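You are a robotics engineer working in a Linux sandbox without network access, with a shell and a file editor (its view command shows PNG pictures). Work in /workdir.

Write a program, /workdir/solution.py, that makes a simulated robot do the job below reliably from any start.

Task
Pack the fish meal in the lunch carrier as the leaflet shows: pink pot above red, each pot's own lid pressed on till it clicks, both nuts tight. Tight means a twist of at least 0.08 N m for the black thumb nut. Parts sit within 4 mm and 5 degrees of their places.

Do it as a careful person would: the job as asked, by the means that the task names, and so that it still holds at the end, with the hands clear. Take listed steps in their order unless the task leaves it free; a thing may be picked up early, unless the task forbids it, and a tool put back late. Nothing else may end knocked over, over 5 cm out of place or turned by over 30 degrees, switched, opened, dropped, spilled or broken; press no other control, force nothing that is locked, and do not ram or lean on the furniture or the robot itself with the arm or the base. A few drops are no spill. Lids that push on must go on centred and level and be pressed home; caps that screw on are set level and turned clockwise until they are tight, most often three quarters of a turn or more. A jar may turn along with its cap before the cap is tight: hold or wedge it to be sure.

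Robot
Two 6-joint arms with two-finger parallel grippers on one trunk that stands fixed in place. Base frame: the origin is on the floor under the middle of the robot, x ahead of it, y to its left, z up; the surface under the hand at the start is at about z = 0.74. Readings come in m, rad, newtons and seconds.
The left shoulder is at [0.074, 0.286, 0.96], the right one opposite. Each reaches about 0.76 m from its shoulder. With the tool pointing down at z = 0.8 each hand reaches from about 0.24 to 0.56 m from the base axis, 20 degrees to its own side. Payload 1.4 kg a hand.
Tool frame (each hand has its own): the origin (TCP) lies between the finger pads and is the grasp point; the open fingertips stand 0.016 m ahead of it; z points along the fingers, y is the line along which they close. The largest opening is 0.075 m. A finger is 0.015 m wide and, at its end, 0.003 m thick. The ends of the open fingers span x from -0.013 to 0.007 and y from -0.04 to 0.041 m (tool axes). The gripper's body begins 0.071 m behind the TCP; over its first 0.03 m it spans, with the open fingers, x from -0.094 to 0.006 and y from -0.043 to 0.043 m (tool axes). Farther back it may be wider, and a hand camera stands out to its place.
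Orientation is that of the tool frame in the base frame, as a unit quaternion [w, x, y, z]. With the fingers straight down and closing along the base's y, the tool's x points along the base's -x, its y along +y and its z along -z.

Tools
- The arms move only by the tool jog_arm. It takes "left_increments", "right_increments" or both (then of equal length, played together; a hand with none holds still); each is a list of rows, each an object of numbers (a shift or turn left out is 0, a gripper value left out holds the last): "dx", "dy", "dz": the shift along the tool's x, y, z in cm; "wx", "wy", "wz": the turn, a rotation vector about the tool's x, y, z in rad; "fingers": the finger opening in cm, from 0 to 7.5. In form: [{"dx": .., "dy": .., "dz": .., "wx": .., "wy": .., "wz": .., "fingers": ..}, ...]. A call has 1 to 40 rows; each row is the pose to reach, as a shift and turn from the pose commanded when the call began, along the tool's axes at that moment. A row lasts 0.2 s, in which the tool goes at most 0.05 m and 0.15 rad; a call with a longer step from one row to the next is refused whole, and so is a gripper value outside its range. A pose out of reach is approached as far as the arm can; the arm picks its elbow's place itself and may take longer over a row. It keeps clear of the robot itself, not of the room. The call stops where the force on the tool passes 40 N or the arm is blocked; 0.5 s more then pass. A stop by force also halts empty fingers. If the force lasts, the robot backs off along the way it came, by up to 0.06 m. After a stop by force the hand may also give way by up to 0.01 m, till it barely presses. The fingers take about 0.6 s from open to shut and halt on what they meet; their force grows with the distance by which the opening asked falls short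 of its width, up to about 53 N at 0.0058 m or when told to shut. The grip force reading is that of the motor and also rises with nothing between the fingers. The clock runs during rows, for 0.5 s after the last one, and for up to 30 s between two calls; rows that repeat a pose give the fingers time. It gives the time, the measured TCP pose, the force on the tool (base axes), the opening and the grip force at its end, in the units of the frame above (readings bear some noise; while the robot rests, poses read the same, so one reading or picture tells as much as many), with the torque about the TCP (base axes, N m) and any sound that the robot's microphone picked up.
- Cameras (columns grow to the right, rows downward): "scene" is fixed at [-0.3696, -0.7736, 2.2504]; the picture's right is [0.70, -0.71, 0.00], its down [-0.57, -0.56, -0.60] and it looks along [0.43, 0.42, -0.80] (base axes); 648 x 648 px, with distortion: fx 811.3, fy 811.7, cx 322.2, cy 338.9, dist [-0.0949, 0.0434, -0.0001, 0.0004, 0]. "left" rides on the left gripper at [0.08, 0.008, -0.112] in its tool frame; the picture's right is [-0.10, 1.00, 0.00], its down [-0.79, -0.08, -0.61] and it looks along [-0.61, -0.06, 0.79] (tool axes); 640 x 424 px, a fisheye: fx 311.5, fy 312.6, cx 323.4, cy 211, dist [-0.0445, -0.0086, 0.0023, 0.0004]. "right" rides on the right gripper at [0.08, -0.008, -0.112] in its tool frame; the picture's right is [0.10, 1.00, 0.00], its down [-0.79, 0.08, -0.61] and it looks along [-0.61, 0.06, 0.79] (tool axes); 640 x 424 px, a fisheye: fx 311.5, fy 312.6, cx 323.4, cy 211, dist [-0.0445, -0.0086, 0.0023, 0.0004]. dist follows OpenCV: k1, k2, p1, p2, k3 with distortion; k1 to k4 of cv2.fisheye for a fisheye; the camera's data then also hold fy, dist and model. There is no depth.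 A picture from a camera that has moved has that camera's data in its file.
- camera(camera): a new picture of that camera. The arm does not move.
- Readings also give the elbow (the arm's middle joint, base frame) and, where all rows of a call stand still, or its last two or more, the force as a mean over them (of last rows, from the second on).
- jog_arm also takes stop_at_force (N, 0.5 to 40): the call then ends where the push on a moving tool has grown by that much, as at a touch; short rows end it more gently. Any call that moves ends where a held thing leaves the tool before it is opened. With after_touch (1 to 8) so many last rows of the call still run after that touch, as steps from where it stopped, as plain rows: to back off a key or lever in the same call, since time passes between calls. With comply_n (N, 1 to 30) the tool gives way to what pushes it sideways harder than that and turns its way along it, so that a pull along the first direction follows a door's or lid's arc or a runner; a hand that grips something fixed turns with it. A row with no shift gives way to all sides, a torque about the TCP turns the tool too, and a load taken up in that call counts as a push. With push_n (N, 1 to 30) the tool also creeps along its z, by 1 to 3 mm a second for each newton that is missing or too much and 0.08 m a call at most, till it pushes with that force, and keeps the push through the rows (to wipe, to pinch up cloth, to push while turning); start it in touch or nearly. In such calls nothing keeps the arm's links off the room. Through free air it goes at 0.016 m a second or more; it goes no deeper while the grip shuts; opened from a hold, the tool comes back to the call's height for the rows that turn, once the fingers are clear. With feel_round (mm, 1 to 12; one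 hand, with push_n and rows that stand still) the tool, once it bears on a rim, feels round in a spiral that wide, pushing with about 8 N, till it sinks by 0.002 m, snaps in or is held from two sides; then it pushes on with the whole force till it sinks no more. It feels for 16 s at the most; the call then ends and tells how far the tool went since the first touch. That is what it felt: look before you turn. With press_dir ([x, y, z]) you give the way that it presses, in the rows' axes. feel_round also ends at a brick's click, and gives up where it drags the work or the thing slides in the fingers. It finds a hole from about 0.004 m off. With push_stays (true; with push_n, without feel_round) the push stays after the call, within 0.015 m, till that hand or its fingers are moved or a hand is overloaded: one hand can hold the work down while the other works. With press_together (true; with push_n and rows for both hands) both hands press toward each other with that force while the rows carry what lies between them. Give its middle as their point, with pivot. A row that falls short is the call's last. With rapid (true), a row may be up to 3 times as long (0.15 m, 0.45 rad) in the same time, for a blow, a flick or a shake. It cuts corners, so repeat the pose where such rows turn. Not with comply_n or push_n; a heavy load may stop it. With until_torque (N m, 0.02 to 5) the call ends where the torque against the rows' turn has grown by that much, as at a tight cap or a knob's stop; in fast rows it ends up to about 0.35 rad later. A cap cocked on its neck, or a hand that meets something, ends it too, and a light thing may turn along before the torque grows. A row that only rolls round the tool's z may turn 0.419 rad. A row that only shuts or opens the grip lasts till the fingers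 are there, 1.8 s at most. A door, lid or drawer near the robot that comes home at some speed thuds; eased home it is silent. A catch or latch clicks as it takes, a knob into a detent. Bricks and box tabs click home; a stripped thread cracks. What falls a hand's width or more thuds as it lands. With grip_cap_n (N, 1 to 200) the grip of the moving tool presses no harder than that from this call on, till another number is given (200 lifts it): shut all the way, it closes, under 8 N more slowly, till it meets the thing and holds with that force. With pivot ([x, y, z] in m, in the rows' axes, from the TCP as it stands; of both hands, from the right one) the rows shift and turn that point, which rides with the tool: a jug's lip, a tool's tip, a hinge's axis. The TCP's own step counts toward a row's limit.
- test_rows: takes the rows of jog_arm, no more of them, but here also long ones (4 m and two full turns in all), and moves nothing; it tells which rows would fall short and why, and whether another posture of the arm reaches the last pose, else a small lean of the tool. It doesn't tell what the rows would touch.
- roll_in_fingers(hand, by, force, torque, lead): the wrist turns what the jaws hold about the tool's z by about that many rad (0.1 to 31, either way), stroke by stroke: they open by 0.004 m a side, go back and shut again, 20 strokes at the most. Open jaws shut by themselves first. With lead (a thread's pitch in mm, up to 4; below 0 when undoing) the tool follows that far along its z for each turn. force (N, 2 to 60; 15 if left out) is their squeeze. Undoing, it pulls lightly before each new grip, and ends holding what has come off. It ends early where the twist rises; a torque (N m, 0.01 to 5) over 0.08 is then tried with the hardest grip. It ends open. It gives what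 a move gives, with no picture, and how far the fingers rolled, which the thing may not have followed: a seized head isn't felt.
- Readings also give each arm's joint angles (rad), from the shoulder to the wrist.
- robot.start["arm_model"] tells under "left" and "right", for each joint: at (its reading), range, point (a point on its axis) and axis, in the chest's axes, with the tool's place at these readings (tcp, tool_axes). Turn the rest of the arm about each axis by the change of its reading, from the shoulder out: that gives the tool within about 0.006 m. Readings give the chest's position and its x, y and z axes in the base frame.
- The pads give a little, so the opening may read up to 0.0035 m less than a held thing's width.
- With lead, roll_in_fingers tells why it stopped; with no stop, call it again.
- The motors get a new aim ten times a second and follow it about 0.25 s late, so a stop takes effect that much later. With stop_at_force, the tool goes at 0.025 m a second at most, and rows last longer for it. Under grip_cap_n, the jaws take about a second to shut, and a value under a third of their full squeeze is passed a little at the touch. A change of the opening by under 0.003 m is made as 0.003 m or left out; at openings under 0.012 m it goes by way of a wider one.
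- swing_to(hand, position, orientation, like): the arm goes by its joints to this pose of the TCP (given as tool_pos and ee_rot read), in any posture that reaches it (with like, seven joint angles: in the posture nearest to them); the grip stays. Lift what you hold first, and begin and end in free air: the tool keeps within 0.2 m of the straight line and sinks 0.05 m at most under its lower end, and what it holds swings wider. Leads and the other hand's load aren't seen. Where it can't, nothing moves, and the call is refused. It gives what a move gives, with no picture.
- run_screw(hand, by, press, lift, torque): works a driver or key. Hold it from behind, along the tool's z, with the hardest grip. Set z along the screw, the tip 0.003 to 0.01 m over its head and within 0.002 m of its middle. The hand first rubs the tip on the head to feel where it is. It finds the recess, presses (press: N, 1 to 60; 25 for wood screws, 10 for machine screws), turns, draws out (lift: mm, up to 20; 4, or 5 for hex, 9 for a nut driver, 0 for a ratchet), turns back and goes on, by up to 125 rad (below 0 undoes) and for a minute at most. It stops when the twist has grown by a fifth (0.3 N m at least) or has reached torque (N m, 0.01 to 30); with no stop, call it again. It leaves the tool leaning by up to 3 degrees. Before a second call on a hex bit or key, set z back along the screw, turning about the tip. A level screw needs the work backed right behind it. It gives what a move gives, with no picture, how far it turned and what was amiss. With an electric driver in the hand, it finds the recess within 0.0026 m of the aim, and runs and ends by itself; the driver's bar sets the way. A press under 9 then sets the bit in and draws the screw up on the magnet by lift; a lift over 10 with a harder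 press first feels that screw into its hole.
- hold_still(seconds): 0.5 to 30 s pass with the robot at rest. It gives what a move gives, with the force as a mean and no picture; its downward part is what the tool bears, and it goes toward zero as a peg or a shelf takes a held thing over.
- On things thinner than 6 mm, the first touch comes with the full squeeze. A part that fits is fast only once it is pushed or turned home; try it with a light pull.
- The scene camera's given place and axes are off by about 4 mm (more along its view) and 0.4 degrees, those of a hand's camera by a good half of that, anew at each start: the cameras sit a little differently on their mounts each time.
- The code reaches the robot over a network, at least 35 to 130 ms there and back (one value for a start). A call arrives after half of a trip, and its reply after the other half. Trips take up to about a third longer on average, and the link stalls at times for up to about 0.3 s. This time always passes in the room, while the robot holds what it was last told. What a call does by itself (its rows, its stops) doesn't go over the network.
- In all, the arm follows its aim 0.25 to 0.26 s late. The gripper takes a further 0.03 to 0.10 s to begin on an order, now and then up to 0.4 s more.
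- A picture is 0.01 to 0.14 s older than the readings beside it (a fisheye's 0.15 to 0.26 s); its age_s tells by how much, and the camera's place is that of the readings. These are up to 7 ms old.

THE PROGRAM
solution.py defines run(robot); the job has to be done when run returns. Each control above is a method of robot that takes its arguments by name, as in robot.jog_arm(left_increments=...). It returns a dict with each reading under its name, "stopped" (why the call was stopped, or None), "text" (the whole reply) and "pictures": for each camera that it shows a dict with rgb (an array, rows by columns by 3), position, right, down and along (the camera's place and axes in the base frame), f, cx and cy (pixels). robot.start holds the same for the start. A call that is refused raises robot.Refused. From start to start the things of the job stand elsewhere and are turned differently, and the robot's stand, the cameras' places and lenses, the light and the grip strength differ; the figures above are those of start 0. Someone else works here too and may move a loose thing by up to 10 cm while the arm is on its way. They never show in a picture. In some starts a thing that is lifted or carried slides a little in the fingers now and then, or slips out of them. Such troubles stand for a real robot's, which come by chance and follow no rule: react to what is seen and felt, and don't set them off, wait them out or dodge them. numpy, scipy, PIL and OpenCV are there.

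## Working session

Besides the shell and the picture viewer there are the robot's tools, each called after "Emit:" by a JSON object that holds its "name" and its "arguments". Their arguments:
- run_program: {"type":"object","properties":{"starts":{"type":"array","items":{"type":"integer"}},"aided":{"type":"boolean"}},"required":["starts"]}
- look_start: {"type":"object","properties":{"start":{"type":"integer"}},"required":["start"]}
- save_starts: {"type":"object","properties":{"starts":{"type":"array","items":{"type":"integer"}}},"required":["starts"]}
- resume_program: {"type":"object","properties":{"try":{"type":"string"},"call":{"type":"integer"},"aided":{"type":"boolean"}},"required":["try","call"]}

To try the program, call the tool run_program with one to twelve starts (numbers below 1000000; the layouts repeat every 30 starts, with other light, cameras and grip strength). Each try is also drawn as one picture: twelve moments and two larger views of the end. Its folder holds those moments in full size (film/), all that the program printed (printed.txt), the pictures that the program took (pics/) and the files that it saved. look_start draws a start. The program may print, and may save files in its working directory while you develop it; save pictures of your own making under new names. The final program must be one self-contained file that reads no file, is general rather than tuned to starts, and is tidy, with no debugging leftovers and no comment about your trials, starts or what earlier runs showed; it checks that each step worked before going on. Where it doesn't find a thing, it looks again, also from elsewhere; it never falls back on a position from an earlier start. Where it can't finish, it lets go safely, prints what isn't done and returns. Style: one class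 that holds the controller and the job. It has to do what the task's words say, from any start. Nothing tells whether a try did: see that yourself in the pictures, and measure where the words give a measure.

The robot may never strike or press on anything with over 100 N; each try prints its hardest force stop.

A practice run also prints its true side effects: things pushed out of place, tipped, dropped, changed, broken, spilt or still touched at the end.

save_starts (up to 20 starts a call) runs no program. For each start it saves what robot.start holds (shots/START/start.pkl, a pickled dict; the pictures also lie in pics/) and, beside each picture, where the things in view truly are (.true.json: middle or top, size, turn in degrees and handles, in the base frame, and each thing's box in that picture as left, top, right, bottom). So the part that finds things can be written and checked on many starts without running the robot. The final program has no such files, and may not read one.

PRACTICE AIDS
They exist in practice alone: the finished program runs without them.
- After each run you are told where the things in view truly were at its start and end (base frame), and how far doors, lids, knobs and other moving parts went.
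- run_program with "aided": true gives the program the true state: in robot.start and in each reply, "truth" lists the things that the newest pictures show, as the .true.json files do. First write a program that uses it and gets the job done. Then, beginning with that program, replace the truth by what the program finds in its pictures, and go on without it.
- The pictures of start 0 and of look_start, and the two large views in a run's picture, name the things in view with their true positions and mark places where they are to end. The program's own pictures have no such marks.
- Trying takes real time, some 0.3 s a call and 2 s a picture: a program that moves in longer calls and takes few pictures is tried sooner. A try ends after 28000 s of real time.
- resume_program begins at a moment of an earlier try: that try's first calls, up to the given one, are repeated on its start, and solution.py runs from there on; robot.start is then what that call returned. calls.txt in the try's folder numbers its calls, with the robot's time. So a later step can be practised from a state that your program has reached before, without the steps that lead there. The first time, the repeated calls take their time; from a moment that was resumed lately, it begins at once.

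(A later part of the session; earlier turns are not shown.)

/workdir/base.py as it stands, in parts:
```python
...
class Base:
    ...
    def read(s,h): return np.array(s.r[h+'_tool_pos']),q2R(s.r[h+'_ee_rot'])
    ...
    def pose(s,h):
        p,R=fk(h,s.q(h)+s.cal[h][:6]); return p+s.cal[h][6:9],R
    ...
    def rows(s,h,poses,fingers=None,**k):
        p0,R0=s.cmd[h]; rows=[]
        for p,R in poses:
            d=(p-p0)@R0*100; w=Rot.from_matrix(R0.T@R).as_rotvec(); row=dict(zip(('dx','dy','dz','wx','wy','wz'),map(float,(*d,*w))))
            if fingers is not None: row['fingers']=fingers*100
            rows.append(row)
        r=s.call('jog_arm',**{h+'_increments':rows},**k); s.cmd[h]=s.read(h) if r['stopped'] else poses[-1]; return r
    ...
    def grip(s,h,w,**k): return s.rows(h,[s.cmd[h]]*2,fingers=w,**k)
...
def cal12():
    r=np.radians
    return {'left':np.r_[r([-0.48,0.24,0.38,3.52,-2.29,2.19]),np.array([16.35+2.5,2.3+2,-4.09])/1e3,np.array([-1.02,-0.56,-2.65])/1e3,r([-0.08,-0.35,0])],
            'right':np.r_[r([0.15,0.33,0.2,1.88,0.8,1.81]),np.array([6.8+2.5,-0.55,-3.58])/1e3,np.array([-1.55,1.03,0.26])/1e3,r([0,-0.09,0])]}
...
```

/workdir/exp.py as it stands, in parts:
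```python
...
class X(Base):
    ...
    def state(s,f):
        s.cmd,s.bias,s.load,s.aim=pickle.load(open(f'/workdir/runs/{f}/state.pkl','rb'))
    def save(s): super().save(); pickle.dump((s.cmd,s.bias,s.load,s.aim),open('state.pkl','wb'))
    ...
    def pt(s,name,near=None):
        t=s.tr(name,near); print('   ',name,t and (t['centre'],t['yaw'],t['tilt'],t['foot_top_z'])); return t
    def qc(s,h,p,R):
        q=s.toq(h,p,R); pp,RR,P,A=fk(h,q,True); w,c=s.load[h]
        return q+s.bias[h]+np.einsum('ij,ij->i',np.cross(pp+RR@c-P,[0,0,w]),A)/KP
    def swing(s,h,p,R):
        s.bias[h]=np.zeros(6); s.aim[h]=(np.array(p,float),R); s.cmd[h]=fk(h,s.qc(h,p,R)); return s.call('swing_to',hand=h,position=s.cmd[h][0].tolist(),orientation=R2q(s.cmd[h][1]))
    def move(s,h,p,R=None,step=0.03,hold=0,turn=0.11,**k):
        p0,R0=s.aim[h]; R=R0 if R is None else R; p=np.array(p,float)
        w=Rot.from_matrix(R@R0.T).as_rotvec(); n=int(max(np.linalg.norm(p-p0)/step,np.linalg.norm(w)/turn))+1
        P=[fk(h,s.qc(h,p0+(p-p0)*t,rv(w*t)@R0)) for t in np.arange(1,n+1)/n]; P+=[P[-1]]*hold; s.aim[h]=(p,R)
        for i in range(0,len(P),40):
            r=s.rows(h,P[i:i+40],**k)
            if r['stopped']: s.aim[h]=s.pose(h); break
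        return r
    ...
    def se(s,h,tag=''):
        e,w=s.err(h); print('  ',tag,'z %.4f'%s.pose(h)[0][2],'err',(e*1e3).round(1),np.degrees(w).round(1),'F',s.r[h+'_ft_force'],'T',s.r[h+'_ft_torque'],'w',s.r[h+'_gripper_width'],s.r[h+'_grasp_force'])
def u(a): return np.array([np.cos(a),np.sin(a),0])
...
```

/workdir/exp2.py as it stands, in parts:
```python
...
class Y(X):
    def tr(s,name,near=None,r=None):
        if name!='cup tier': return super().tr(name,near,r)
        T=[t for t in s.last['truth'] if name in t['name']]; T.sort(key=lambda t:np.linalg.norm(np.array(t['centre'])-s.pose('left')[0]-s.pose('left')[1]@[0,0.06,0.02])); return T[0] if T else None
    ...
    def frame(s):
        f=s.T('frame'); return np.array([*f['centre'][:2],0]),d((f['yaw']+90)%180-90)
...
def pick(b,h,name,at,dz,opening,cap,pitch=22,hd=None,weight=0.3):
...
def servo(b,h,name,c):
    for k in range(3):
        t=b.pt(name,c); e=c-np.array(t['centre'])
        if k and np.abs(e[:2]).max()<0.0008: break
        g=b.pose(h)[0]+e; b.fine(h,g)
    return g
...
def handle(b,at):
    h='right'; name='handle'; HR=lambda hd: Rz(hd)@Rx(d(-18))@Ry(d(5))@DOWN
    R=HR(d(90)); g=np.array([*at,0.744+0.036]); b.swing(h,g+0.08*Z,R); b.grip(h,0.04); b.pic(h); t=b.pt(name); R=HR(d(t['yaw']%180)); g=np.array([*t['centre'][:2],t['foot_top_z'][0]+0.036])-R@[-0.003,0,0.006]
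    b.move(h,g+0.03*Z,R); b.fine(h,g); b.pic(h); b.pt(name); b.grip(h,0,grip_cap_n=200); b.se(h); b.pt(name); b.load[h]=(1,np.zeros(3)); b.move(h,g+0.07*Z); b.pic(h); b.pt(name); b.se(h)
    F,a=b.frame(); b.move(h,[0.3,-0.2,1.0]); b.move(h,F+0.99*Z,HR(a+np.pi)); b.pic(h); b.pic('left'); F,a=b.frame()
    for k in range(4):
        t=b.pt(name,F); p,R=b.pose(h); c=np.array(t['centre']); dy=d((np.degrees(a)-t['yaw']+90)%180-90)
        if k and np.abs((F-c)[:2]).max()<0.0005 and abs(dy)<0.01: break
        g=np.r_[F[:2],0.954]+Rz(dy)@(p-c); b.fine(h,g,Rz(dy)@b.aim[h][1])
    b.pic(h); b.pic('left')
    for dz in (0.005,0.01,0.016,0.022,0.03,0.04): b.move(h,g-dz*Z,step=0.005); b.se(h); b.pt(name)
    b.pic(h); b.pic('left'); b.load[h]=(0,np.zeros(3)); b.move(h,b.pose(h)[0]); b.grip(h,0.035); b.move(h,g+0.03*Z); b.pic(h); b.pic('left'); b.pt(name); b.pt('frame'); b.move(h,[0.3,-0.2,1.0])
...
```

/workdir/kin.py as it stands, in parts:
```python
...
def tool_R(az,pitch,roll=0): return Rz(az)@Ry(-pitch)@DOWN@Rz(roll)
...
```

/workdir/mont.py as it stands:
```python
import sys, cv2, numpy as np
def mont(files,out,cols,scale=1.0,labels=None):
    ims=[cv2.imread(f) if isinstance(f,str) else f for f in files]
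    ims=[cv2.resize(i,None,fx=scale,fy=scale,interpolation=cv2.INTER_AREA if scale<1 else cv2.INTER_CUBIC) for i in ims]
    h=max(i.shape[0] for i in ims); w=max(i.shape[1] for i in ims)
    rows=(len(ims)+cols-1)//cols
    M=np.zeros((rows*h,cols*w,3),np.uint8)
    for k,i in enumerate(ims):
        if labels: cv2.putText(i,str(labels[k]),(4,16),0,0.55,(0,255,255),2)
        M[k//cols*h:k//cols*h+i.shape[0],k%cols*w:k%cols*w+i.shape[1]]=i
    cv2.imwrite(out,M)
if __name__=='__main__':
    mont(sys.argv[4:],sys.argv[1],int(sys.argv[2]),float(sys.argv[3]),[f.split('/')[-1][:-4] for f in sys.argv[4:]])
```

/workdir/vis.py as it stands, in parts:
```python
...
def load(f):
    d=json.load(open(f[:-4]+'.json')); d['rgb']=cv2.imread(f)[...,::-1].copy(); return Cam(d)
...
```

Emit:
{"name": "resume_program", "arguments": {"try": "012_start12", "call": 509, "aided": true}}

```text
start 12: the program crashed; ended at 534 s after 114 calls; force stops 0; side effects: carrier handle is still touched; picture: runs/015_start12/film.png
truly, at the start (base frame, m): carrier frame middle [0.463, -0.008, 0.833], turned 177.0 degrees; rice tier middle [0.472, 0.404, 0.769], turned -49.0 degrees; cup tier middle [0.462, 0.263, 0.769], turned -49.0 degrees; cup tier middle [0.313, 0.416, 0.769], turned -49.0 degrees; red dip pot middle [0.507, -0.303, 0.76], turned -90.0 degrees; yellow dip pot middle [0.606, -0.275, 0.756], turned -162.0 degrees; pink dip pot middle [0.462, -0.37, 0.76], turned -90.0 degrees; green dip pot middle [0.462, -0.237, 0.76], turned -90.0 degrees; round carrier cover middle [0.303, 0.274, 0.754], turned -94.0 degrees; carrier handle middle [0.277, -0.23, 0.765], turned -90.0 degrees; red dip lid middle [0.367, -0.237, 0.749], turned -90.0 degrees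; yellow dip lid middle [0.367, -0.37, 0.749], turned -90.0 degrees; pink dip lid middle [0.412, -0.17, 0.749], turned -90.0 degrees; green dip lid middle [0.412, -0.303, 0.749], turned -90.0 degrees; black thumb nut middle [0.196, -0.247, 0.747], turned -157.0 degrees; black thumb nut middle [0.257, -0.37, 0.751], turned -90.0 degrees
truly, at the end (base frame, m): carrier frame middle [0.365, -0.008, 0.833], turned 136.0 degrees; rice tier middle [0.365, -0.008, 0.773], turned -44.0 degrees; cup tier middle [0.364, -0.008, 0.819], turned -44.0 degrees; cup tier middle [0.364, -0.008, 0.865], turned -44.0 degrees; round carrier cover middle [0.365, -0.007, 0.896], turned -88.0 degrees; carrier handle middle [0.341, -0.116, 0.895], turned -45.0 degrees; black thumb nut middle [0.196, -0.247, 0.747], turned -157.0 degrees; black thumb nut middle [0.257, -0.37, 0.751], turned -90.0 degrees; right lunch tray middle [0.392, -0.27, 0.745], turned -90.0 degrees; left lunch tray middle [0.387, 0.339, 0.745], turned -94.0 degrees; lunch carrier leaflet middle [0.67, 0.03, 0.873], turned -90.0 degrees
 arm would meet the other arm; short by 0.02 m and 0.07 rad)']
 * 106 jog_arm None ['right hand out of reach, approached as far as the arm can: row 1 (row 1: the arm would meet the other arm; short by 0.021 m and 0.07 rad)']
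    fine 5 [-0.2 28.2  4.9] [-0.1  0.4 -6.2] [ 337.  689. -947.  310.   41.  213.]
    handle ([0.365, -0.037, 0.949], -32.0, 1, [0.926, 0.973])
 * 107 jog_arm None ['right hand out of reach, approached as far as the arm can: row 1 (row 1: the arm would meet the other arm; short by 0.006 m and 0.105 rad)']
 * 108 jog_arm None ['right hand out of reach, approached as far as the arm can: row 1 (row 1: the arm would meet the other arm; short by 0.015 m and 0.105 rad)']
 * 109 jog_arm None ['right hand out of reach, approached as far as the arm can: row 1 (row 1: the arm would meet the other arm; short by 0.016 m and 0.105 rad)']
    fine 5 [ 19.8 101.3  51.7] [-4.9  8.5 -2.1] [  592.  1420. -2070.   940.   348.  1179.]
    handle ([0.348, -0.107, 0.904], -46.0, 9, [0.879, 0.928])
real 272.86313247680664
Traceback (most recent call last):
  File "solution.py", line 11, in run
    handle(b,[0.277,-0.23])
    ~~~~~~^^^^^^^^^^^^^^^^^
  File "/workdir/exp2.py", line 123, in handle
    g=np.r_[F[:2],0.954]+Rz(dy)@(p-c); b.fine(h,g,Rz(dy)@b.aim[h][1])
                                       ~~~~~~^^^^^^^^^^^^^^^^^^^^^^^^
  File "/workdir/exp.py", line 34, in fine
    s.move(h,p,R,**k); e,w=s.err(h)
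    ~~~~~~^^^^^^^^^^^
  File "/workdir/exp2.py", line 92, in _move
    r=s.rows(h,P[i:i+40],**k)
  File "/workdir/base.py", line 32, in rows
    r=s.call('jog_arm',**{h+'_increments':rows},**k); s.cmd[h]=s.read(h) if r['stopped'] else poses[-1]; return r
  File "/workdir/exp2.py", line 13, in call
    r=super().call(name,**k)
  File "/workdir/exp.py", line 14, in call
    s.last=super().call(name,**k); return s.last
           ~~~~~~~~~~~~^^^^^^^^^^
  File "/workdir/base.py", line 19, in call
    r=getattr(s.robot,name)(**k); s.log.append((name,k,{a:b for a,b in r.items() if a!='pictures'}))
Refused: row 3 steps farther than a row can; nothing moved
```

```bash
cd /workdir && cut -c1-160 runs/015_start12/printed.txt | sed -e 's/ dip / /' | head -120
```

```text
    green lid ([0.384, 0.012, 0.875], -43.0, 0, [0.87, 0.88])
    fine 5 [ 0.1 -0.7  0.4] [ 0.1 -0.  -0.1] [ 4.  3. -1. -6.  1.  3.]
    z 0.9001 err [-1.4 -2.  -3.6] [-0.5  0.3 -0.2] F [0.6, 0.6, 1.0] T [-0.06, 0.04, -0.05] w 0.0 42.3
    green lid ([0.384, 0.012, 0.875], -43.0, 0, [0.87, 0.88])
   8 z 0.8918 err [4.3 2.1 4.7] [ 0.7 -0.8 -0.1] F [-0.5, 0.0, 6.0] T [-0.01, 0.0, 0.0] w 0.0 42.5
    green lid ([0.384, 0.012, 0.875], -43.0, 1, [0.87, 0.881])
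   16 z 0.8891 err [4.4 4.6 7.4] [ 1.1 -1.4  0. ] F [-2.4, -1.7, 13.7] T [0.0, -0.09, -0.03] w 0.0 42.1
    green lid ([0.384, 0.011, 0.875], -43.0, 4, [0.868, 0.882])
   20 z 0.8883 err [5.1 4.3 8.2] [ 1.2 -1.2  0.1] F [-0.5, 1.1, 18.6] T [-0.04, 0.24, -0.05] w 0.0 42.1
    green lid ([0.384, 0.011, 0.875], -43.0, 4, [0.868, 0.882])
   24 z 0.8857 err [ 7.1  6.2 10.8] [ 1.8 -1.7 -0. ] F [-0.2, 1.4, 22.2] T [-0.13, -0.05, 0.0] w 0.0 41.8
    green lid ([0.383, 0.011, 0.875], -43.0, 4, [0.868, 0.882])
 * 18 jog_arm None ['heard: snap']
   28 z 0.8806 err [ 9.5  6.3 15.9] [ 2.5 -2.3 -0.1] F [-0.6, -0.1, 25.1] T [0.02, -0.02, 0.03] w 0.0 42.6
    green lid ([0.383, 0.011, 0.874], -43.0, 3, [0.868, 0.881])
    green lid ([0.384, 0.012, 0.874], -43.0, 0, [0.869, 0.879])
    frame ([0.365, -0.008, 0.833], 136.0, 0, [0.74, 0.927])
    pink lid ([0.345, -0.03, 0.875], -64.0, 0, [0.87, 0.88])
    fine 4 [-0.6 -0.1 -0. ] [-0.1 -0.1  0. ] [-2. -1. -3. -0. -3. -3.]
    z 0.9008 err [-1.1 -1.8 -4.4] [-0.2  0.3  0. ] F [-0.7, -0.4, 0.4] T [-0.02, 0.0, 0.02] w 0.0 41.8
    pink lid ([0.345, -0.03, 0.875], -64.0, 0, [0.87, 0.88])
    z 0.8928 err [2.7 2.6 3.7] [ 0.6 -0.8 -0. ] F [-0.2, 0.6, 2.7] T [-0.04, 0.03, 0.03] w 0.0 42.1
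    pink lid ([0.345, -0.03, 0.875], -64.0, 0, [0.87, 0.88])
    z 0.8931 err [-0.1 -0.3  3.4] [ 0.2 -0.4 -0.1] F [0.1, 0.1, 1.4] T [-0.02, 0.02, -0.01] w 0.0 42.2
    pink lid ([0.345, -0.03, 0.875], -64.0, 0, [0.87, 0.881])
   8 z 0.8918 err [0.7 0.3 4.6] [ 0.3 -0.6 -0.2] F [0.7, 1.6, 5.6] T [-0.06, 0.03, 0.02] w 0.0 41.7
    pink lid ([0.345, -0.03, 0.875], -64.0, 1, [0.87, 0.881])
   16 z 0.8897 err [2.5 0.5 6.8] [ 0.6 -0.9 -0.2] F [1.6, 1.4, 12.5] T [-0.04, 0.04, 0.0] w 0.0 41.7
    pink lid ([0.344, -0.031, 0.875], -64.0, 4, [0.868, 0.882])
   20 z 0.8886 err [3.5 1.7 7.9] [ 0.5 -1.  -0.3] F [0.0, 1.0, 16.7] T [-0.04, -0.01, 0.0] w 0.0 42.2
    pink lid ([0.344, -0.031, 0.875], -64.0, 4, [0.868, 0.882])
   24 z 0.8874 err [4.5 2.9 9.1] [ 0.7 -1.  -0.4] F [-0.5, 0.8, 20.7] T [-0.03, -0.03, 0.01] w 0.0 41.9
    pink lid ([0.344, -0.031, 0.875], -64.0, 4, [0.868, 0.882])
   28 z 0.8830 err [ 6.2  4.  13.5] [ 1.  -1.9 -0.3] F [-0.7, 0.2, 23.9] T [-0.03, 0.01, -0.03] w 0.0 42.0
    pink lid ([0.344, -0.031, 0.875], -64.0, 4, [0.868, 0.882])
 * 37 jog_arm None ['heard: snap']
   32 z 0.8812 err [ 7.2  3.3 15.3] [ 1.4 -2.  -0.5] F [-1.7, -0.4, 24.5] T [0.04, -0.03, -0.07] w 0.0 42.3
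    pink lid ([0.344, -0.03, 0.874], -64.0, 2, [0.868, 0.88])
    pink lid ([0.345, -0.03, 0.874], -64.0, 0, [0.869, 0.879])
    frame ([0.365, -0.008, 0.833], 136.0, 0, [0.74, 0.927])
    cover ([0.303, 0.274, 0.754], -94.0, 0, [0.744, 0.765])
    fine 2 [ 0.3  0.1 -0.2] [-0.1  0.   0.2] [ 4.  7.  2. -8. -3.  2.]
    cover ([0.303, 0.274, 0.754], -94.0, 0, [0.744, 0.765])
    z 0.7681 err [1.4 0.9 0.6] [ 0.1 -0.1 -0. ] F [0.3, 0.4, 0.6] T [0.01, -0.01, -0.01] w 0.0232 21.0
    cover ([0.301, 0.273, 0.755], -94.0, 0, [0.744, 0.765])
    z 0.8258 err [1.4 0.1 2.9] [ 0.1 -0.5 -0. ] F [-1.7, -0.1, -2.5] T [-0.01, -0.08, 0.04] w 0.0232 21.0
    cover ([0.3, 0.273, 0.812], -94.0, 0, [0.801, 0.823])
    cover ([0.3, 0.273, 0.812], -94.0, 0, [0.801, 0.823])
[-0.003  -0.0017  0.0151]
    cover ([0.363, -0.009, 0.951], -89.0, 1, [0.939, 0.962])
    fine 3 [-0.1  0.5 -0.2] [0.  0.1 0.2] [-4.  1. -3.  1. -0. -1.]
    cover ([0.365, -0.009, 0.914], -88.0, 0, [0.903, 0.925])
    fine 5 [-0.4  0.1 -0.4] [-0.   0.2 -0. ] [ 0. -8.  1. -4.  3. -1.]
    cover ([0.366, -0.008, 0.916], -88.0, 0, [0.905, 0.927])
    fine 0 [ 0.3 -0.  -0.1] [-0.2  0.2 -0. ] [ 0. -8.  1. -4.  3. -1.]
    z 0.9209 err [-0.6 -0.4 -2.1] [ 0.   0.3 -0. ] F [0.2, 0.9, 0.6] T [0.0, 0.02, -0.02] w 0.0232 21.9
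    cover ([0.365, -0.007, 0.909], -88.0, 0, [0.898, 0.92])
    z 0.9141 err [-0.1 -0.4 -3.3] [ 0.   0.3 -0. ] F [-0.9, 0.6, -1.6] T [0.02, 0.03, 0.0] w 0.0232 21.7
    cover ([0.365, -0.007, 0.902], -88.0, 0, [0.891, 0.913])
    z 0.9099 err [-0.6  0.5 -7. ] [0.4 0.7 0.1] F [0.4, -0.9, 0.3] T [0.01, -0.01, -0.01] w 0.0232 21.8
    cover ([0.366, -0.009, 0.898], -88.0, 1, [0.886, 0.91])
    z 0.9090 err [ -0.5   0.5 -12.2] [0.5 0.7 0.1] F [-0.2, 0.1, 5.0] T [0.02, 0.01, -0.03] w 0.0232 21.3
    cover ([0.366, -0.009, 0.898], -88.0, 1, [0.885, 0.91])
    cover ([0.365, -0.007, 0.896], -88.0, 0, [0.886, 0.907])
    frame ([0.365, -0.008, 0.833], 136.0, 0, [0.74, 0.927])
    handle ([0.277, -0.23, 0.765], -90.0, 0, [0.744, 0.787])
    fine 2 [ 0.1  0.7 -0. ] [0.2 0.  0.1] [-2. -1.  6. -5. -4. -3.]
    handle ([0.277, -0.23, 0.765], -90.0, 0, [0.744, 0.787])
    z 0.7850 err [1. 1. 1.] [-0.1 -0.1  0.1] F [-0.5, 0.1, 0.1] T [0.03, 0.02, -0.03] w 0.0132 56.3
    handle ([0.278, -0.23, 0.766], -90.0, 1, [0.744, 0.787])
    handle ([0.275, -0.231, 0.833], -90.0, 1, [0.811, 0.855])
    z 0.8525 err [2.4 1.3 3.4] [ 0.2 -0.5 -0. ] F [-0.2, 0.2, -1.7] T [0.03, -0.02, 0.01] w 0.0132 56.0
 * 92 jog_arm None ['right hand out of reach, approached as far as the arm can: row 6 (row 6: the arm would meet the other arm; short by 0.027 m and 0.105 rad)'
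    handle ([0.337, -0.081, 0.971], -62.0, 1, [0.949, 0.994])
 * 97 jog_arm None ['right hand out of reach, approached as far as the arm can: row 1 (row 1: the arm would meet the other arm; short by 0.019 m and 0.07 rad)']
 * 98 jog_arm None ['right hand out of reach, approached as far as the arm can: row 1 (row 1: the arm would meet the other arm; short by 0.02 m and 0.07 rad)']
 * 99 jog_arm None ['right hand out of reach, approached as far as the arm can: row 1 (row 1: the arm would meet the other arm; short by 0.02 m and 0.07 rad)']
 * 100 jog_arm None ['right hand out of reach, approached as far as the arm can: row 1 (row 1: the arm would meet the other arm; short by 0.02 m and 0.07 rad)']
    fine 5 [-0.  29.9  5.3] [-0.2  0.4  5.8] [ 116.  328. -435.  104. -127. -334.]
    handle ([0.364, -0.037, 0.949], -32.0, 1, [0.926, 0.973])
 * 101 jog_arm None ['right hand out of reach, approached as far as the arm can: row 1 (row 1: the arm would meet the other arm; short by 0.004 m and 0.105 rad)
 * 102 jog_arm None ['right hand out of reach, approached as far as the arm can: row 1 (row 1: the arm would meet the other arm; short by 0.019 m and 0.07 rad)'
 * 103 jog_arm None ['right hand out of reach, approached as far as the arm can: row 1 (row 1: the arm would meet the other arm; short by 0.02 m and 0.07 rad)']
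 * 104 jog_arm None ['right hand out of reach, approached as far as the arm can: row 1 (row 1: the arm would meet the other arm; short by 0.02 m and 0.07 rad)']
 * 105 jog_arm None ['right hand out of reach, approached as far as the arm can: row 1 (row 1: the arm would meet the other arm; short by 0.02 m and 0.07 rad)']
 * 106 jog_arm None ['right hand out of reach, approached as far as the arm can: row 1 (row 1: the arm would meet the other arm; short by 0.021 m and 0.07 rad)'
    fine 5 [-0.2 28.2  4.9] [-0.1  0.4 -6.2] [ 337.  689. -947.  310.   41.  213.]
    handle ([0.365, -0.037, 0.949], -32.0, 1, [0.926, 0.973])
 * 107 jog_arm None ['right hand out of reach, approached as far as the arm can: row 1 (row 1: the arm would meet the other arm; short by 0.006 m and 0.105 rad)
 * 108 jog_arm None ['right hand out of reach, approached as far as the arm can: row 1 (row 1: the arm would meet the other arm; short by 0.015 m and 0.105 rad)
 * 109 jog_arm None ['right hand out of reach, approached as far as the arm can: row 1 (row 1: the arm would meet the other arm; short by 0.016 m and 0.105 rad)
    fine 5 [ 19.8 101.3  51.7] [-4.9  8.5 -2.1] [  592.  1420. -2070.   940.   348.  1179.]
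    handle ([0.348, -0.107, 0.904], -46.0, 9, [0.879, 0.928])
real 272.86313247680664
Traceback (most recent call last):
  File "solution.py", line 11, in run
    handle(b,[0.277,-0.23])
    ~~~~~~^^^^^^^^^^^^^^^^^
  File "/workdir/exp2.py", line 123, in handle
    g=np.r_[F[:2],0.954]+Rz(dy)@(p-c); b.fine(h,g,Rz(dy)@b.aim[h][1])
                                       ~~~~~~^^^^^^^^^^^^^^^^^^^^^^^^
  File "/workdir/exp.py", line 34, in fine
    s.move(h,p,R,**k); e,w=s.err(h)
    ~~~~~~^^^^^^^^^^^
  File "/workdir/exp2.py", line 92, in _move
    r=s.rows(h,P[i:i+40],**k)
  File "/workdir/base.py", line 32, in rows
    r=s.call('jog_arm',**{h+'_increments':rows},**k); s.cmd[h]=s.read(h) if r['stopped'] else poses[-1]; return r
  File "/workdir/exp2.py", line 13, in call
    r=super().call(name,**k)
  File "/workdir/exp.py", line 14, in call
    s.last=super().call(name,**k); return s.last
           ~~~~~~~~~~~~^^^^^^^^^^
  File "/workdir/base.py", line 19, in call
    r=getattr(s.robot,name)(**k); s.log.append((name,k,{a:b for a,b in r.items() if a!='pictures'}))
```

```bash
cd /workdir
sed -n 593,602p runs/015_start12/calls.txt | tr '\n' ';'
python3 - <<'EOF'
s=open('/workdir/exp2.py').read()
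s=s.replace("""b.pic(h); b.pt(name); b.se(h)
    F,a=b.frame(); b.move(h,[0.3,-0.2,1.0])""","""b.pic(h); b.pt(name); b.se(h); handle2(b)
def handle2(b):
    h='right'; name='handle'; HR=lambda hd: Rz(hd)@Rx(d(-18))@Ry(d(5))@DOWN
    F,a=b.frame(); b.move(h,[0.3,-0.2,1.0])""")
s+='''
def nut(b,at,side,hd=None,pitch=12):
    h='right'; name='nut'; pick(b,h,name,at,0.009,0.042,20,pitch=pitch,hd=hd,weight=0.1)
    F,a=b.frame(); P=F+side*0.072*u(a); hd=np.arctan2(P[1]+0.3,P[0]-0.06); R=tool_R(hd+0.7,d(pitch))
    t=b.pt(name,b.pose(h)[0]); p,R0=b.pose(h); off=(np.array(t['centre'])-p)@R0; print('in hand',off*1e3)
    b.move(h,[0.33,-0.25,0.97]); b.move(h,P+0.955*Z-R@off,R); b.pic(h); b.pic('left'); g=servo(b,h,name,P+0.940*Z); b.pic(h); b.pic('left')
    for dz in (0.004,0.008,0.012,0.018): b.move(h,g-dz*Z,step=0.005); b.se(h); t=b.pt(name,P)
    b.pic(h); b.pic('left'); return off
def strokes(b,side,n,pitch=12,first=True):
    h='right'; name='nut'; F,a=b.frame(); P=F+side*0.072*u(a); hd=np.arctan2(P[1]+0.3,P[0]-0.06)
    for k in range(n):
        t=b.pt(name,P); c=np.array(t['centre']); p,R=b.pose(h); off=(c-p)@R; R0=b.aim[h][1]
        for j in range(2):
            Ps=[]
            for x in np.linspace(j*0.7,(j+1)*0.7,8)[1:]:
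                R=Rz(-x)@R0; Ps.append(fk(h,b.qc(h,c-0.005*Z-R@off,R)))
            b.aim[h]=(c-0.005*Z-R@off,R); b.rows(h,Ps); b.se(h); b.pt(name,P)
        b.pt('frame'); b.grip(h,0.034); t=b.pt(name,P); c=np.array(t['centre']); Ps=[]
        off=np.array([-0.003,0,0.015])
        for x in np.linspace(1.4,0,12)[1:]:
            R=Rz(-x)@R0; Ps.append(fk(h,b.qc(h,c-R@off,R)))
        b.aim[h]=(c-R@off,R); b.rows(h,Ps); b.pic(h); b.grip(h,0,grip_cap_n=20)
'''
open('/workdir/exp2.py','w').write(s)
EOF
cat > solution.py <<'EOF'
import sys; sys.path.insert(0,'/workdir')
from exp2 import *
def run(robot):
  b=Y(robot,cal12())
  try:
    b.swing('left',[0.24,0.2,0.98],tool_R(d(-52),d(10))); b.pic('left')
    b.load['right']=(1,np.zeros(3)); b.swing('right',[0.28,-0.23,0.9],b.pose('right')[1])
    handle2(b)
    nut(b,[0.257,-0.37],1,hd=-80); strokes(b,1,3)
  finally: b.save()
EOF
```

```text
593 511.8 s jog_arm;594 512.5 s jog_arm;595 513.2 s jog_arm;596 513.3 s camera;597 514.4 s jog_arm;598 515.6 s jog_arm;599 515.6 s camera;600 517.2 s jog_arm;601 518.9 s jog_arm;602 519.0 s camera;
```

Emit:
{"name": "resume_program", "arguments": {"try": "015_start12", "call": 598, "aided": true}}

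```text
start 12: the program ran to its end; ended at 605 s after 90 calls; force stops 0; side effects: carrier nut is still touched; picture: runs/016_start12/film.png
truly, at the start (base frame, m): carrier frame middle [0.463, -0.008, 0.833], turned 177.0 degrees; rice tier middle [0.472, 0.404, 0.769], turned -49.0 degrees; cup tier middle [0.462, 0.263, 0.769], turned -49.0 degrees; cup tier middle [0.313, 0.416, 0.769], turned -49.0 degrees; red dip pot middle [0.507, -0.303, 0.76], turned -90.0 degrees; yellow dip pot middle [0.606, -0.275, 0.756], turned -162.0 degrees; pink dip pot middle [0.462, -0.37, 0.76], turned -90.0 degrees; green dip pot middle [0.462, -0.237, 0.76], turned -90.0 degrees; round carrier cover middle [0.303, 0.274, 0.754], turned -94.0 degrees; carrier handle middle [0.277, -0.23, 0.765], turned -90.0 degrees; red dip lid middle [0.367, -0.237, 0.749], turned -90.0 degrees; yellow dip lid middle [0.367, -0.37, 0.749], turned -90.0 degrees; pink dip lid middle [0.412, -0.17, 0.749], turned -90.0 degrees; green dip lid middle [0.412, -0.303, 0.749], turned -90.0 degrees; black thumb nut middle [0.196, -0.247, 0.747], turned -157.0 degrees; black thumb nut middle [0.257, -0.37, 0.751], turned -90.0 degrees
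truly, at the end (base frame, m): carrier frame middle [0.365, -0.008, 0.833], turned 137.0 degrees; rice tier middle [0.365, -0.009, 0.773], turned -43.0 degrees; cup tier middle [0.365, -0.009, 0.819], turned -43.0 degrees; cup tier middle [0.365, -0.009, 0.865], turned -43.0 degrees; round carrier cover middle [0.365, -0.008, 0.896], turned -87.0 degrees; carrier handle middle [0.366, -0.009, 0.928], turned -43.0 degrees; black thumb nut middle [0.196, -0.247, 0.747], turned -157.0 degrees; black thumb nut middle [0.417, -0.058, 0.925], turned -36.0 degrees; right lunch tray middle [0.392, -0.27, 0.745], turned -90.0 degrees; lunch carrier leaflet middle [0.67, 0.03, 0.873], turned -90.0 degrees; left lunch tray middle [0.387, 0.339, 0.745], turned -94.0 degrees
   nut ([0.42, -0.061, 0.956], 63.0, 2, [0.948, 0.964])
    fine 5 [-1.1 -1.1 -3.8] [-0.4  0.4 -0. ] [  2.  -6. -11.   7.  -1.  -5.]
    nut ([0.417, -0.055, 0.942], 64.0, 2, [0.934, 0.95])
    fine 2 [ 0.5  0.3 -0.2] [ 0.1 -0.  -0. ] [-3. -4. -3.  5. -2. -6.]
    nut ([0.416, -0.058, 0.941], 64.0, 2, [0.933, 0.949])
    z 0.9503 err [ 0.5  0.3 -0.1] [ 0.2 -0.2 -0.1] F [0.6, 1.0, 0.7] T [-0.02, 0.0, -0.01] w 0.0246 16.7
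    nut ([0.416, -0.058, 0.937], 64.0, 2, [0.929, 0.945])
    z 0.9466 err [ 0.6  0.3 -0.3] [ 0.1 -0.1 -0. ] F [1.6, -0.1, 0.6] T [-0.02, -0.01, 0.0] w 0.0246 16.4
    nut ([0.416, -0.058, 0.933], 64.0, 2, [0.925, 0.941])
    z 0.9433 err [ 0.4  0.  -1.1] [-0.1  0.2  0. ] F [0.9, 0.5, 0.1] T [-0.01, 0.0, -0.03] w 0.0246 16.8
    nut ([0.416, -0.058, 0.93], 64.0, 2, [0.922, 0.938])
    z 0.9388 err [-0.3  0.1 -2.5] [-0.1  0.3 -0.1] F [1.8, 1.6, 1.5] T [0.03, 0.11, 0.03] w 0.0246 16.1
    nut ([0.417, -0.058, 0.925], 63.0, 0, [0.918, 0.933])
    nut ([0.417, -0.058, 0.925], 63.0, 0, [0.918, 0.933])
    z 0.9379 err [-0.9 -0.8 -4. ] [-0.5  0.5 -0.8] F [-3.2, -1.8, -1.1] T [-0.11, -0.09, 0.05] w 0.0246 16.2
    nut ([0.417, -0.058, 0.925], 23.0, 0, [0.918, 0.933])
    z 0.9382 err [-2.5 -0.8 -4.4] [-0.6  0.9 -0.6] F [0.8, 0.7, -0.1] T [-0.08, 0.01, 0.07] w 0.0246 15.9
    nut ([0.417, -0.058, 0.925], -17.0, 0, [0.917, 0.933])
    frame ([0.365, -0.008, 0.833], 136.0, 0, [0.74, 0.927])
    nut ([0.417, -0.058, 0.925], -17.0, 0, [0.917, 0.932])
    nut ([0.417, -0.058, 0.925], -6.0, 0, [0.917, 0.933])
    z 0.9449 err [-0.7  2.3 -5.4] [ 0.2  0.6 -0.4] F [2.8, 0.8, 2.7] T [0.02, 0.04, 0.05] w 0.0 23.2
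    nut ([0.417, -0.058, 0.925], -7.0, 0, [0.917, 0.933])
    z 0.9443 err [ 1.1  3.4 -4.7] [ 0.   0.1 -0.5] F [-0.9, -0.4, 0.4] T [0.02, -0.01, 0.0] w 0.0 23.3
    nut ([0.417, -0.058, 0.925], -9.0, 0, [0.917, 0.932])
    frame ([0.365, -0.008, 0.833], 136.0, 0, [0.74, 0.927])
    nut ([0.417, -0.058, 0.925], -12.0, 0, [0.917, 0.932])
    nut ([0.417, -0.058, 0.925], -11.0, 0, [0.917, 0.932])
    z 0.9448 err [-1.1  2.  -5.6] [-0.2  0.4 -0.8] F [1.9, 0.1, 1.6] T [-0.01, 0.01, 0.04] w 0.0 21.2
    nut ([0.417, -0.058, 0.925], -12.0, 0, [0.917, 0.932])
    z 0.9444 err [ 1.2  5.3 -5.1] [ 0.6  0.1 -0.5] F [0.8, 0.6, 2.4] T [0.02, -0.04, 0.03] w 0.0 21.4
    nut ([0.417, -0.058, 0.925], -12.0, 0, [0.917, 0.932])
    frame ([0.365, -0.008, 0.833], 136.0, 0, [0.74, 0.927])
    nut ([0.417, -0.058, 0.925], -47.0, 0, [0.917, 0.932])
real 197.77016377449036
```

```bash
cd /workdir && cut -c1-160 runs/016_start12/printed.txt | sed -e 's/ dip / /' | head -90
```

```text
    handle ([0.363, -0.008, 0.971], -44.0, 2, [0.947, 0.994])
    fine 3 [0.  0.2 0.4] [0.  0.  0.1] [-2. -1. -2. -6. -1. -4.]
    handle ([0.363, -0.007, 0.953], -44.0, 1, [0.93, 0.976])
    fine 0 [ 0.1 -0.3  0. ] [-0.1  0.1  0.2] [-2. -1. -2. -6. -1. -4.]
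    handle ([0.365, -0.007, 0.954], -44.0, 1, [0.932, 0.977])
    fine 5 [0.1 0.3 1.2] [ 0.3 -0.  -0.3] [-1. -7.  1. -5.  4. -3.]
    handle ([0.365, -0.009, 0.953], -44.0, 2, [0.93, 0.976])
    fine 5 [0.1 0.3 0.5] [-0.1  0.1  0.2] [ 3. -4. -3. -3.  5. -1.]
    z 0.9712 err [ 0.8 -0.1 -2.2] [0. 0. 0.] F [-1.1, -0.8, -2.5] T [0.03, -0.02, -0.01] w 0.0132 56.1
    handle ([0.366, -0.009, 0.951], -44.0, 1, [0.929, 0.974])
    z 0.9684 err [ 0.3 -0.5 -4.4] [-0.1  0.2  0.1] F [-0.5, 0.7, 0.9] T [0.02, 0.09, 0.0] w 0.0132 55.8
    handle ([0.366, -0.009, 0.949], -44.0, 1, [0.926, 0.972])
    z 0.9620 err [ 0.7 -0.1 -4. ] [-0.1  0.2  0.1] F [0.3, 0.7, -0.6] T [0.01, 0.03, -0.01] w 0.0132 56.1
    handle ([0.366, -0.009, 0.942], -44.0, 1, [0.919, 0.965])
    z 0.9558 err [ 0.6  0.  -3.8] [-0.1  0.2  0.1] F [0.5, -0.1, -0.4] T [-0.02, 0.0, -0.02] w 0.0132 55.3
    handle ([0.366, -0.009, 0.936], -44.0, 1, [0.913, 0.959])
    z 0.9491 err [ 0.5 -0.  -5. ] [-0.3  0.3  0.2] F [-0.3, 0.3, -1.2] T [-0.05, 0.05, 0.0] w 0.0132 55.5
    handle ([0.366, -0.008, 0.929], -44.0, 1, [0.907, 0.952])
    z 0.9476 err [ -0.7  -0.6 -13.6] [-0.8  0.9  0.1] F [-2.0, 0.0, 5.6] T [0.03, 0.2, 0.01] w 0.0132 56.4
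    handle ([0.367, -0.008, 0.928], -44.0, 1, [0.906, 0.951])
    handle ([0.366, -0.008, 0.928], -44.0, 0, [0.907, 0.95])
    frame ([0.365, -0.008, 0.833], 136.0, 0, [0.74, 0.927])
    nut ([0.257, -0.37, 0.751], -90.0, 0, [0.744, 0.759])
    fine 2 [ 0.6 -0.5  0. ] [-0.1 -0.2  0. ] [-3.  4. -2. -4.  4. -1.]
    nut ([0.257, -0.37, 0.751], -90.0, 0, [0.744, 0.759])
    z 0.7650 err [0.3 1.1 0. ] [ 0.2 -0.1  0.3] F [1.1, -0.3, 0.4] T [-0.01, 0.05, 0.01] w 0.0246 16.3
    nut ([0.258, -0.37, 0.752], -91.0, 0, [0.744, 0.759])
    z 0.8238 err [1.  0.4 1.2] [ 0.2 -0.4  0.3] F [0.7, -0.8, -0.7] T [0.01, -0.03, -0.01] w 0.0246 16.3
    nut ([0.256, -0.369, 0.81], -91.0, 0, [0.803, 0.818])
    nut ([0.256, -0.369, 0.81], -91.0, 0, [0.803, 0.818])
in hand [-1.9002  0.3853 14.5537]
    nut ([0.42, -0.061, 0.956], 63.0, 2, [0.948, 0.964])
    fine 5 [-1.1 -1.1 -3.8] [-0.4  0.4 -0. ] [  2.  -6. -11.   7.  -1.  -5.]
    nut ([0.417, -0.055, 0.942], 64.0, 2, [0.934, 0.95])
    fine 2 [ 0.5  0.3 -0.2] [ 0.1 -0.  -0. ] [-3. -4. -3.  5. -2. -6.]
    nut ([0.416, -0.058, 0.941], 64.0, 2, [0.933, 0.949])
    z 0.9503 err [ 0.5  0.3 -0.1] [ 0.2 -0.2 -0.1] F [0.6, 1.0, 0.7] T [-0.02, 0.0, -0.01] w 0.0246 16.7
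    nut ([0.416, -0.058, 0.937], 64.0, 2, [0.929, 0.945])
    z 0.9466 err [ 0.6  0.3 -0.3] [ 0.1 -0.1 -0. ] F [1.6, -0.1, 0.6] T [-0.02, -0.01, 0.0] w 0.0246 16.4
    nut ([0.416, -0.058, 0.933], 64.0, 2, [0.925, 0.941])
    z 0.9433 err [ 0.4  0.  -1.1] [-0.1  0.2  0. ] F [0.9, 0.5, 0.1] T [-0.01, 0.0, -0.03] w 0.0246 16.8
    nut ([0.416, -0.058, 0.93], 64.0, 2, [0.922, 0.938])
    z 0.9388 err [-0.3  0.1 -2.5] [-0.1  0.3 -0.1] F [1.8, 1.6, 1.5] T [0.03, 0.11, 0.03] w 0.0246 16.1
    nut ([0.417, -0.058, 0.925], 63.0, 0, [0.918, 0.933])
    nut ([0.417, -0.058, 0.925], 63.0, 0, [0.918, 0.933])
    z 0.9379 err [-0.9 -0.8 -4. ] [-0.5  0.5 -0.8] F [-3.2, -1.8, -1.1] T [-0.11, -0.09, 0.05] w 0.0246 16.2
    nut ([0.417, -0.058, 0.925], 23.0, 0, [0.918, 0.933])
    z 0.9382 err [-2.5 -0.8 -4.4] [-0.6  0.9 -0.6] F [0.8, 0.7, -0.1] T [-0.08, 0.01, 0.07] w 0.0246 15.9
    nut ([0.417, -0.058, 0.925], -17.0, 0, [0.917, 0.933])
    frame ([0.365, -0.008, 0.833], 136.0, 0, [0.74, 0.927])
    nut ([0.417, -0.058, 0.925], -17.0, 0, [0.917, 0.932])
    nut ([0.417, -0.058, 0.925], -6.0, 0, [0.917, 0.933])
    z 0.9449 err [-0.7  2.3 -5.4] [ 0.2  0.6 -0.4] F [2.8, 0.8, 2.7] T [0.02, 0.04, 0.05] w 0.0 23.2
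    nut ([0.417, -0.058, 0.925], -7.0, 0, [0.917, 0.933])
    z 0.9443 err [ 1.1  3.4 -4.7] [ 0.   0.1 -0.5] F [-0.9, -0.4, 0.4] T [0.02, -0.01, 0.0] w 0.0 23.3
    nut ([0.417, -0.058, 0.925], -9.0, 0, [0.917, 0.932])
    frame ([0.365, -0.008, 0.833], 136.0, 0, [0.74, 0.927])
    nut ([0.417, -0.058, 0.925], -12.0, 0, [0.917, 0.932])
    nut ([0.417, -0.058, 0.925], -11.0, 0, [0.917, 0.932])
    z 0.9448 err [-1.1  2.  -5.6] [-0.2  0.4 -0.8] F [1.9, 0.1, 1.6] T [-0.01, 0.01, 0.04] w 0.0 21.2
    nut ([0.417, -0.058, 0.925], -12.0, 0, [0.917, 0.932])
    z 0.9444 err [ 1.2  5.3 -5.1] [ 0.6  0.1 -0.5] F [0.8, 0.6, 2.4] T [0.02, -0.04, 0.03] w 0.0 21.4
    nut ([0.417, -0.058, 0.925], -12.0, 0, [0.917, 0.932])
    frame ([0.365, -0.008, 0.833], 136.0, 0, [0.74, 0.927])
    nut ([0.417, -0.058, 0.925], -47.0, 0, [0.917, 0.932])
real 197.77016377449036
```

```bash
cd /workdir && python3 -c "
from mont import *
import glob
f=sorted(glob.glob('runs/016_start12/pics/*.png')); print([x.split('/')[-1][:-4] for x in f])
f=[f[i] for i in (3,4,7,8,10,11,14,15,18)]
mont(f,'tmp/m.png',cols=3,scale=1.0,labels=[x.split('/')[-1] for x in f])"
```

```text
['657_left', '661_right', '662_left', '680_right', '681_left', '688_right', '689_left', '694_right', '695_left', '699_right', '704_right', '707_right', '710_right', '711_left', '721_right', '722_left', '728_right', '729_left', '734_right', '740_right', '746_right']
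```

View /workdir/tmp/m.png

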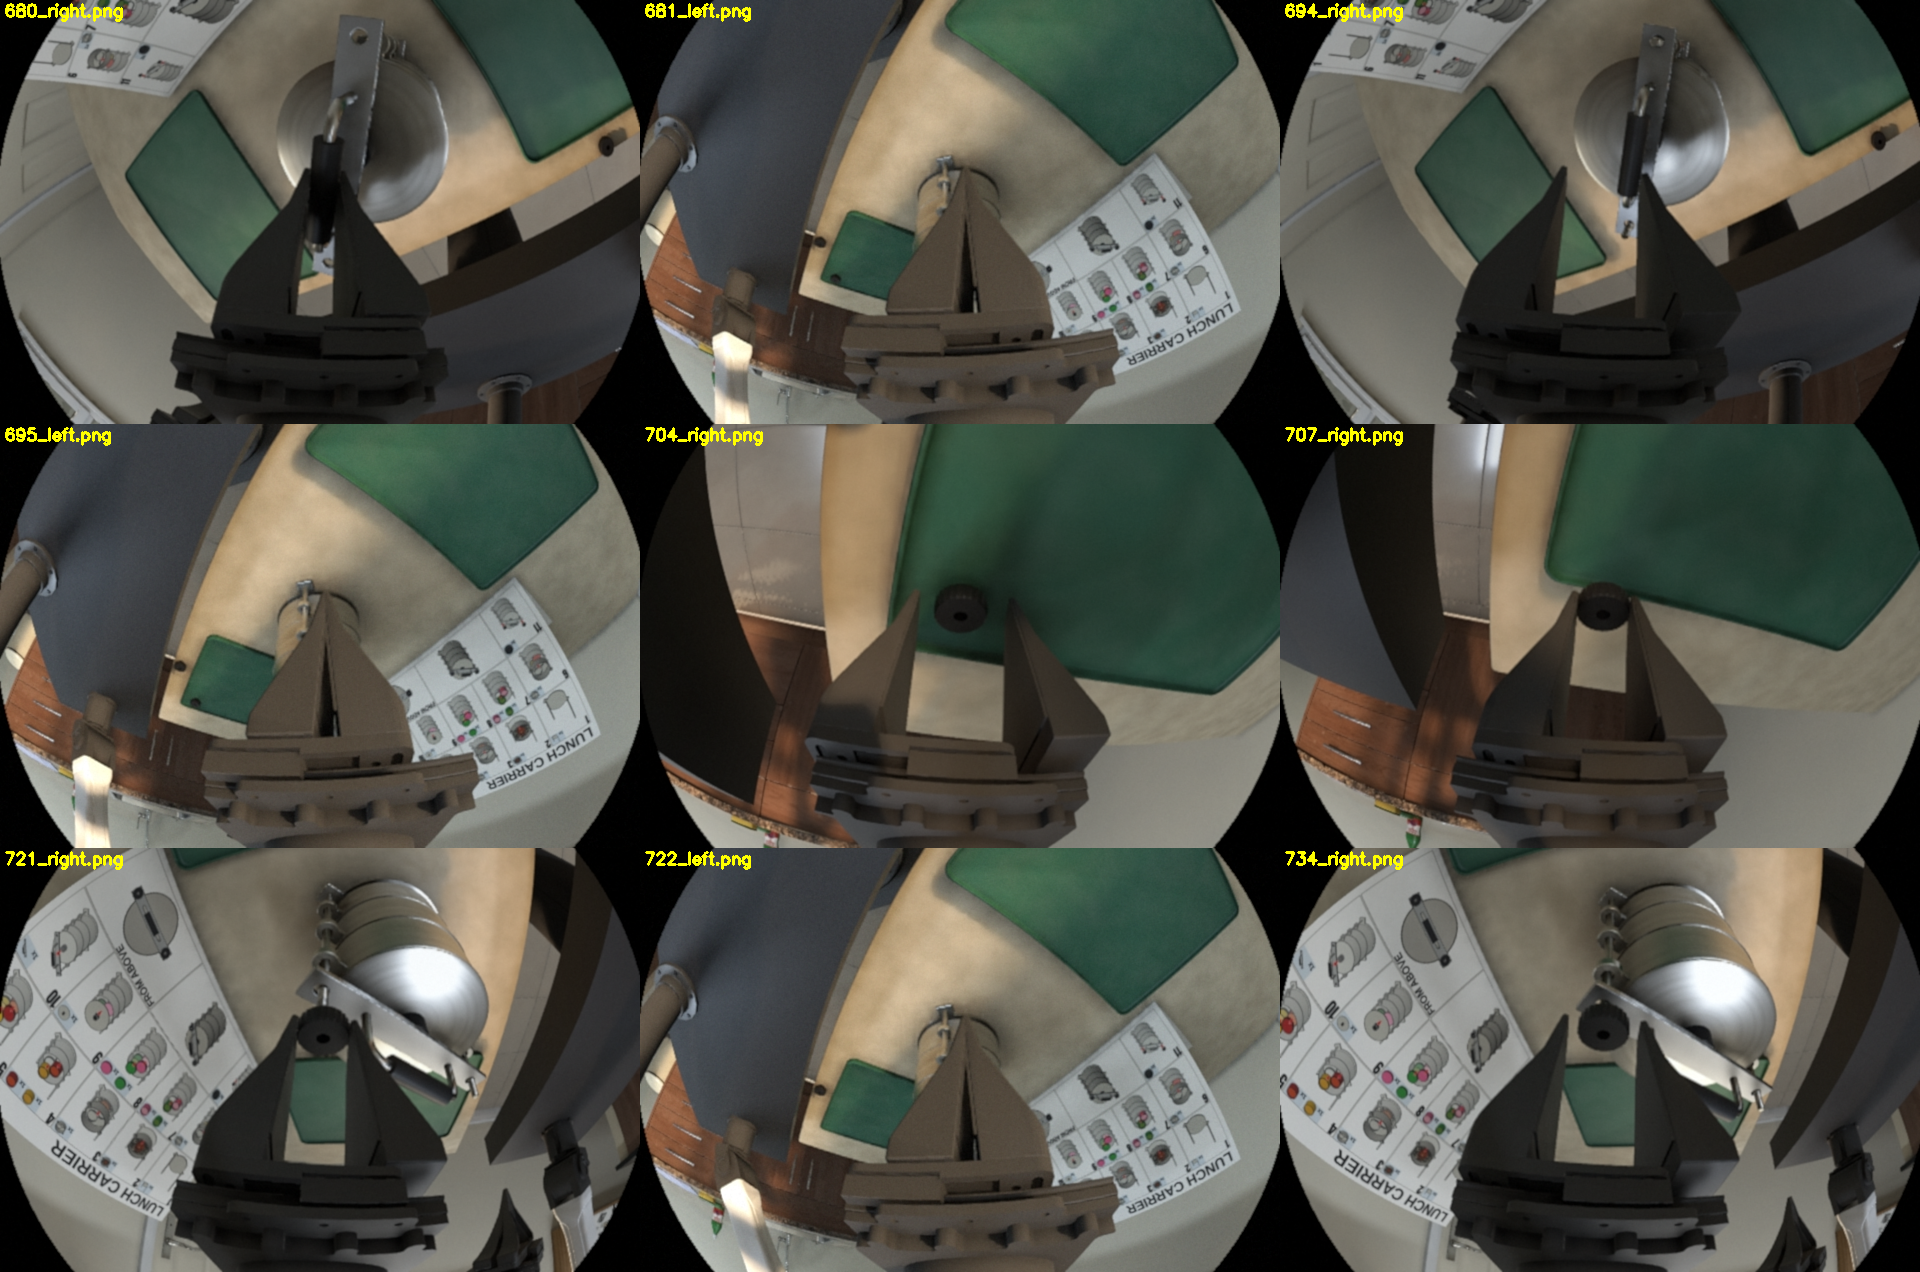

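```bash
cd /workdir && cat >> exp2.py <<'EOF'
def strokes2(b,side,n,pitch=12,cap=10,A=1.05):
    h='right'; name='nut'; F,a=b.frame(); P=F+side*0.072*u(a); hd=np.arctan2(P[1]+0.3,P[0]-0.06); off=np.array([-0.002,0,0.009]); b.load[h]=(0,np.zeros(3)); b.bias[h]=np.zeros(6)
    def arc(c,x0,x1,**k):
        m=int(abs(x1-x0)/0.14)+1; Ps=[]
        for x in np.linspace(x0,x1,m+1)[1:]:
            R=tool_R(hd+x,d(pitch)); Ps.append(fk(h,b.qc(h,c-R@off,R)))
        b.aim[h]=(c-R@off,R); return b.rows(h,Ps,**k)
    b.grip(h,0.036); t=b.pt(name,P); c=np.array(t['centre']); R=tool_R(hd+A,d(pitch)); b.move(h,c-R@off+0.01*Z,R); b.move(h,c-R@off)
    for k in range(n):
        b.grip(h,0,grip_cap_n=cap); r=arc(c,A,-A); e=(ik(h,*b.cmd[h])-b.q(h))*1e3; t=b.tr(name,P); f=b.tr('frame')
        print(k,'z %.4f'%b.pose(h)[0][2],e.round(),b.r[h+'_ft_torque'],b.r[h+'_gripper_width'],b.r[h+'_grasp_force'],t['centre'],t['yaw'],t['foot_top_z'],f['centre'],f['yaw'],b.r['t'])
        b.grip(h,0.036); c=np.array(b.tr(name,P)['centre']); arc(c,-A,A)
        if k%6==5: b.pic(h)
EOF
cat > solution.py <<'EOF'
import sys; sys.path.insert(0,'/workdir')
from exp2 import *
def run(robot):
  b=Y(robot,cal12())
  try:
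    b.state('016_start12'); b.pic('right'); strokes2(b,1,28)
  finally: b.save()
EOF
tail -2 runs/016_start12/calls.txt
```

```text
687 602.1 s camera
688 604.9 s jog_arm
```

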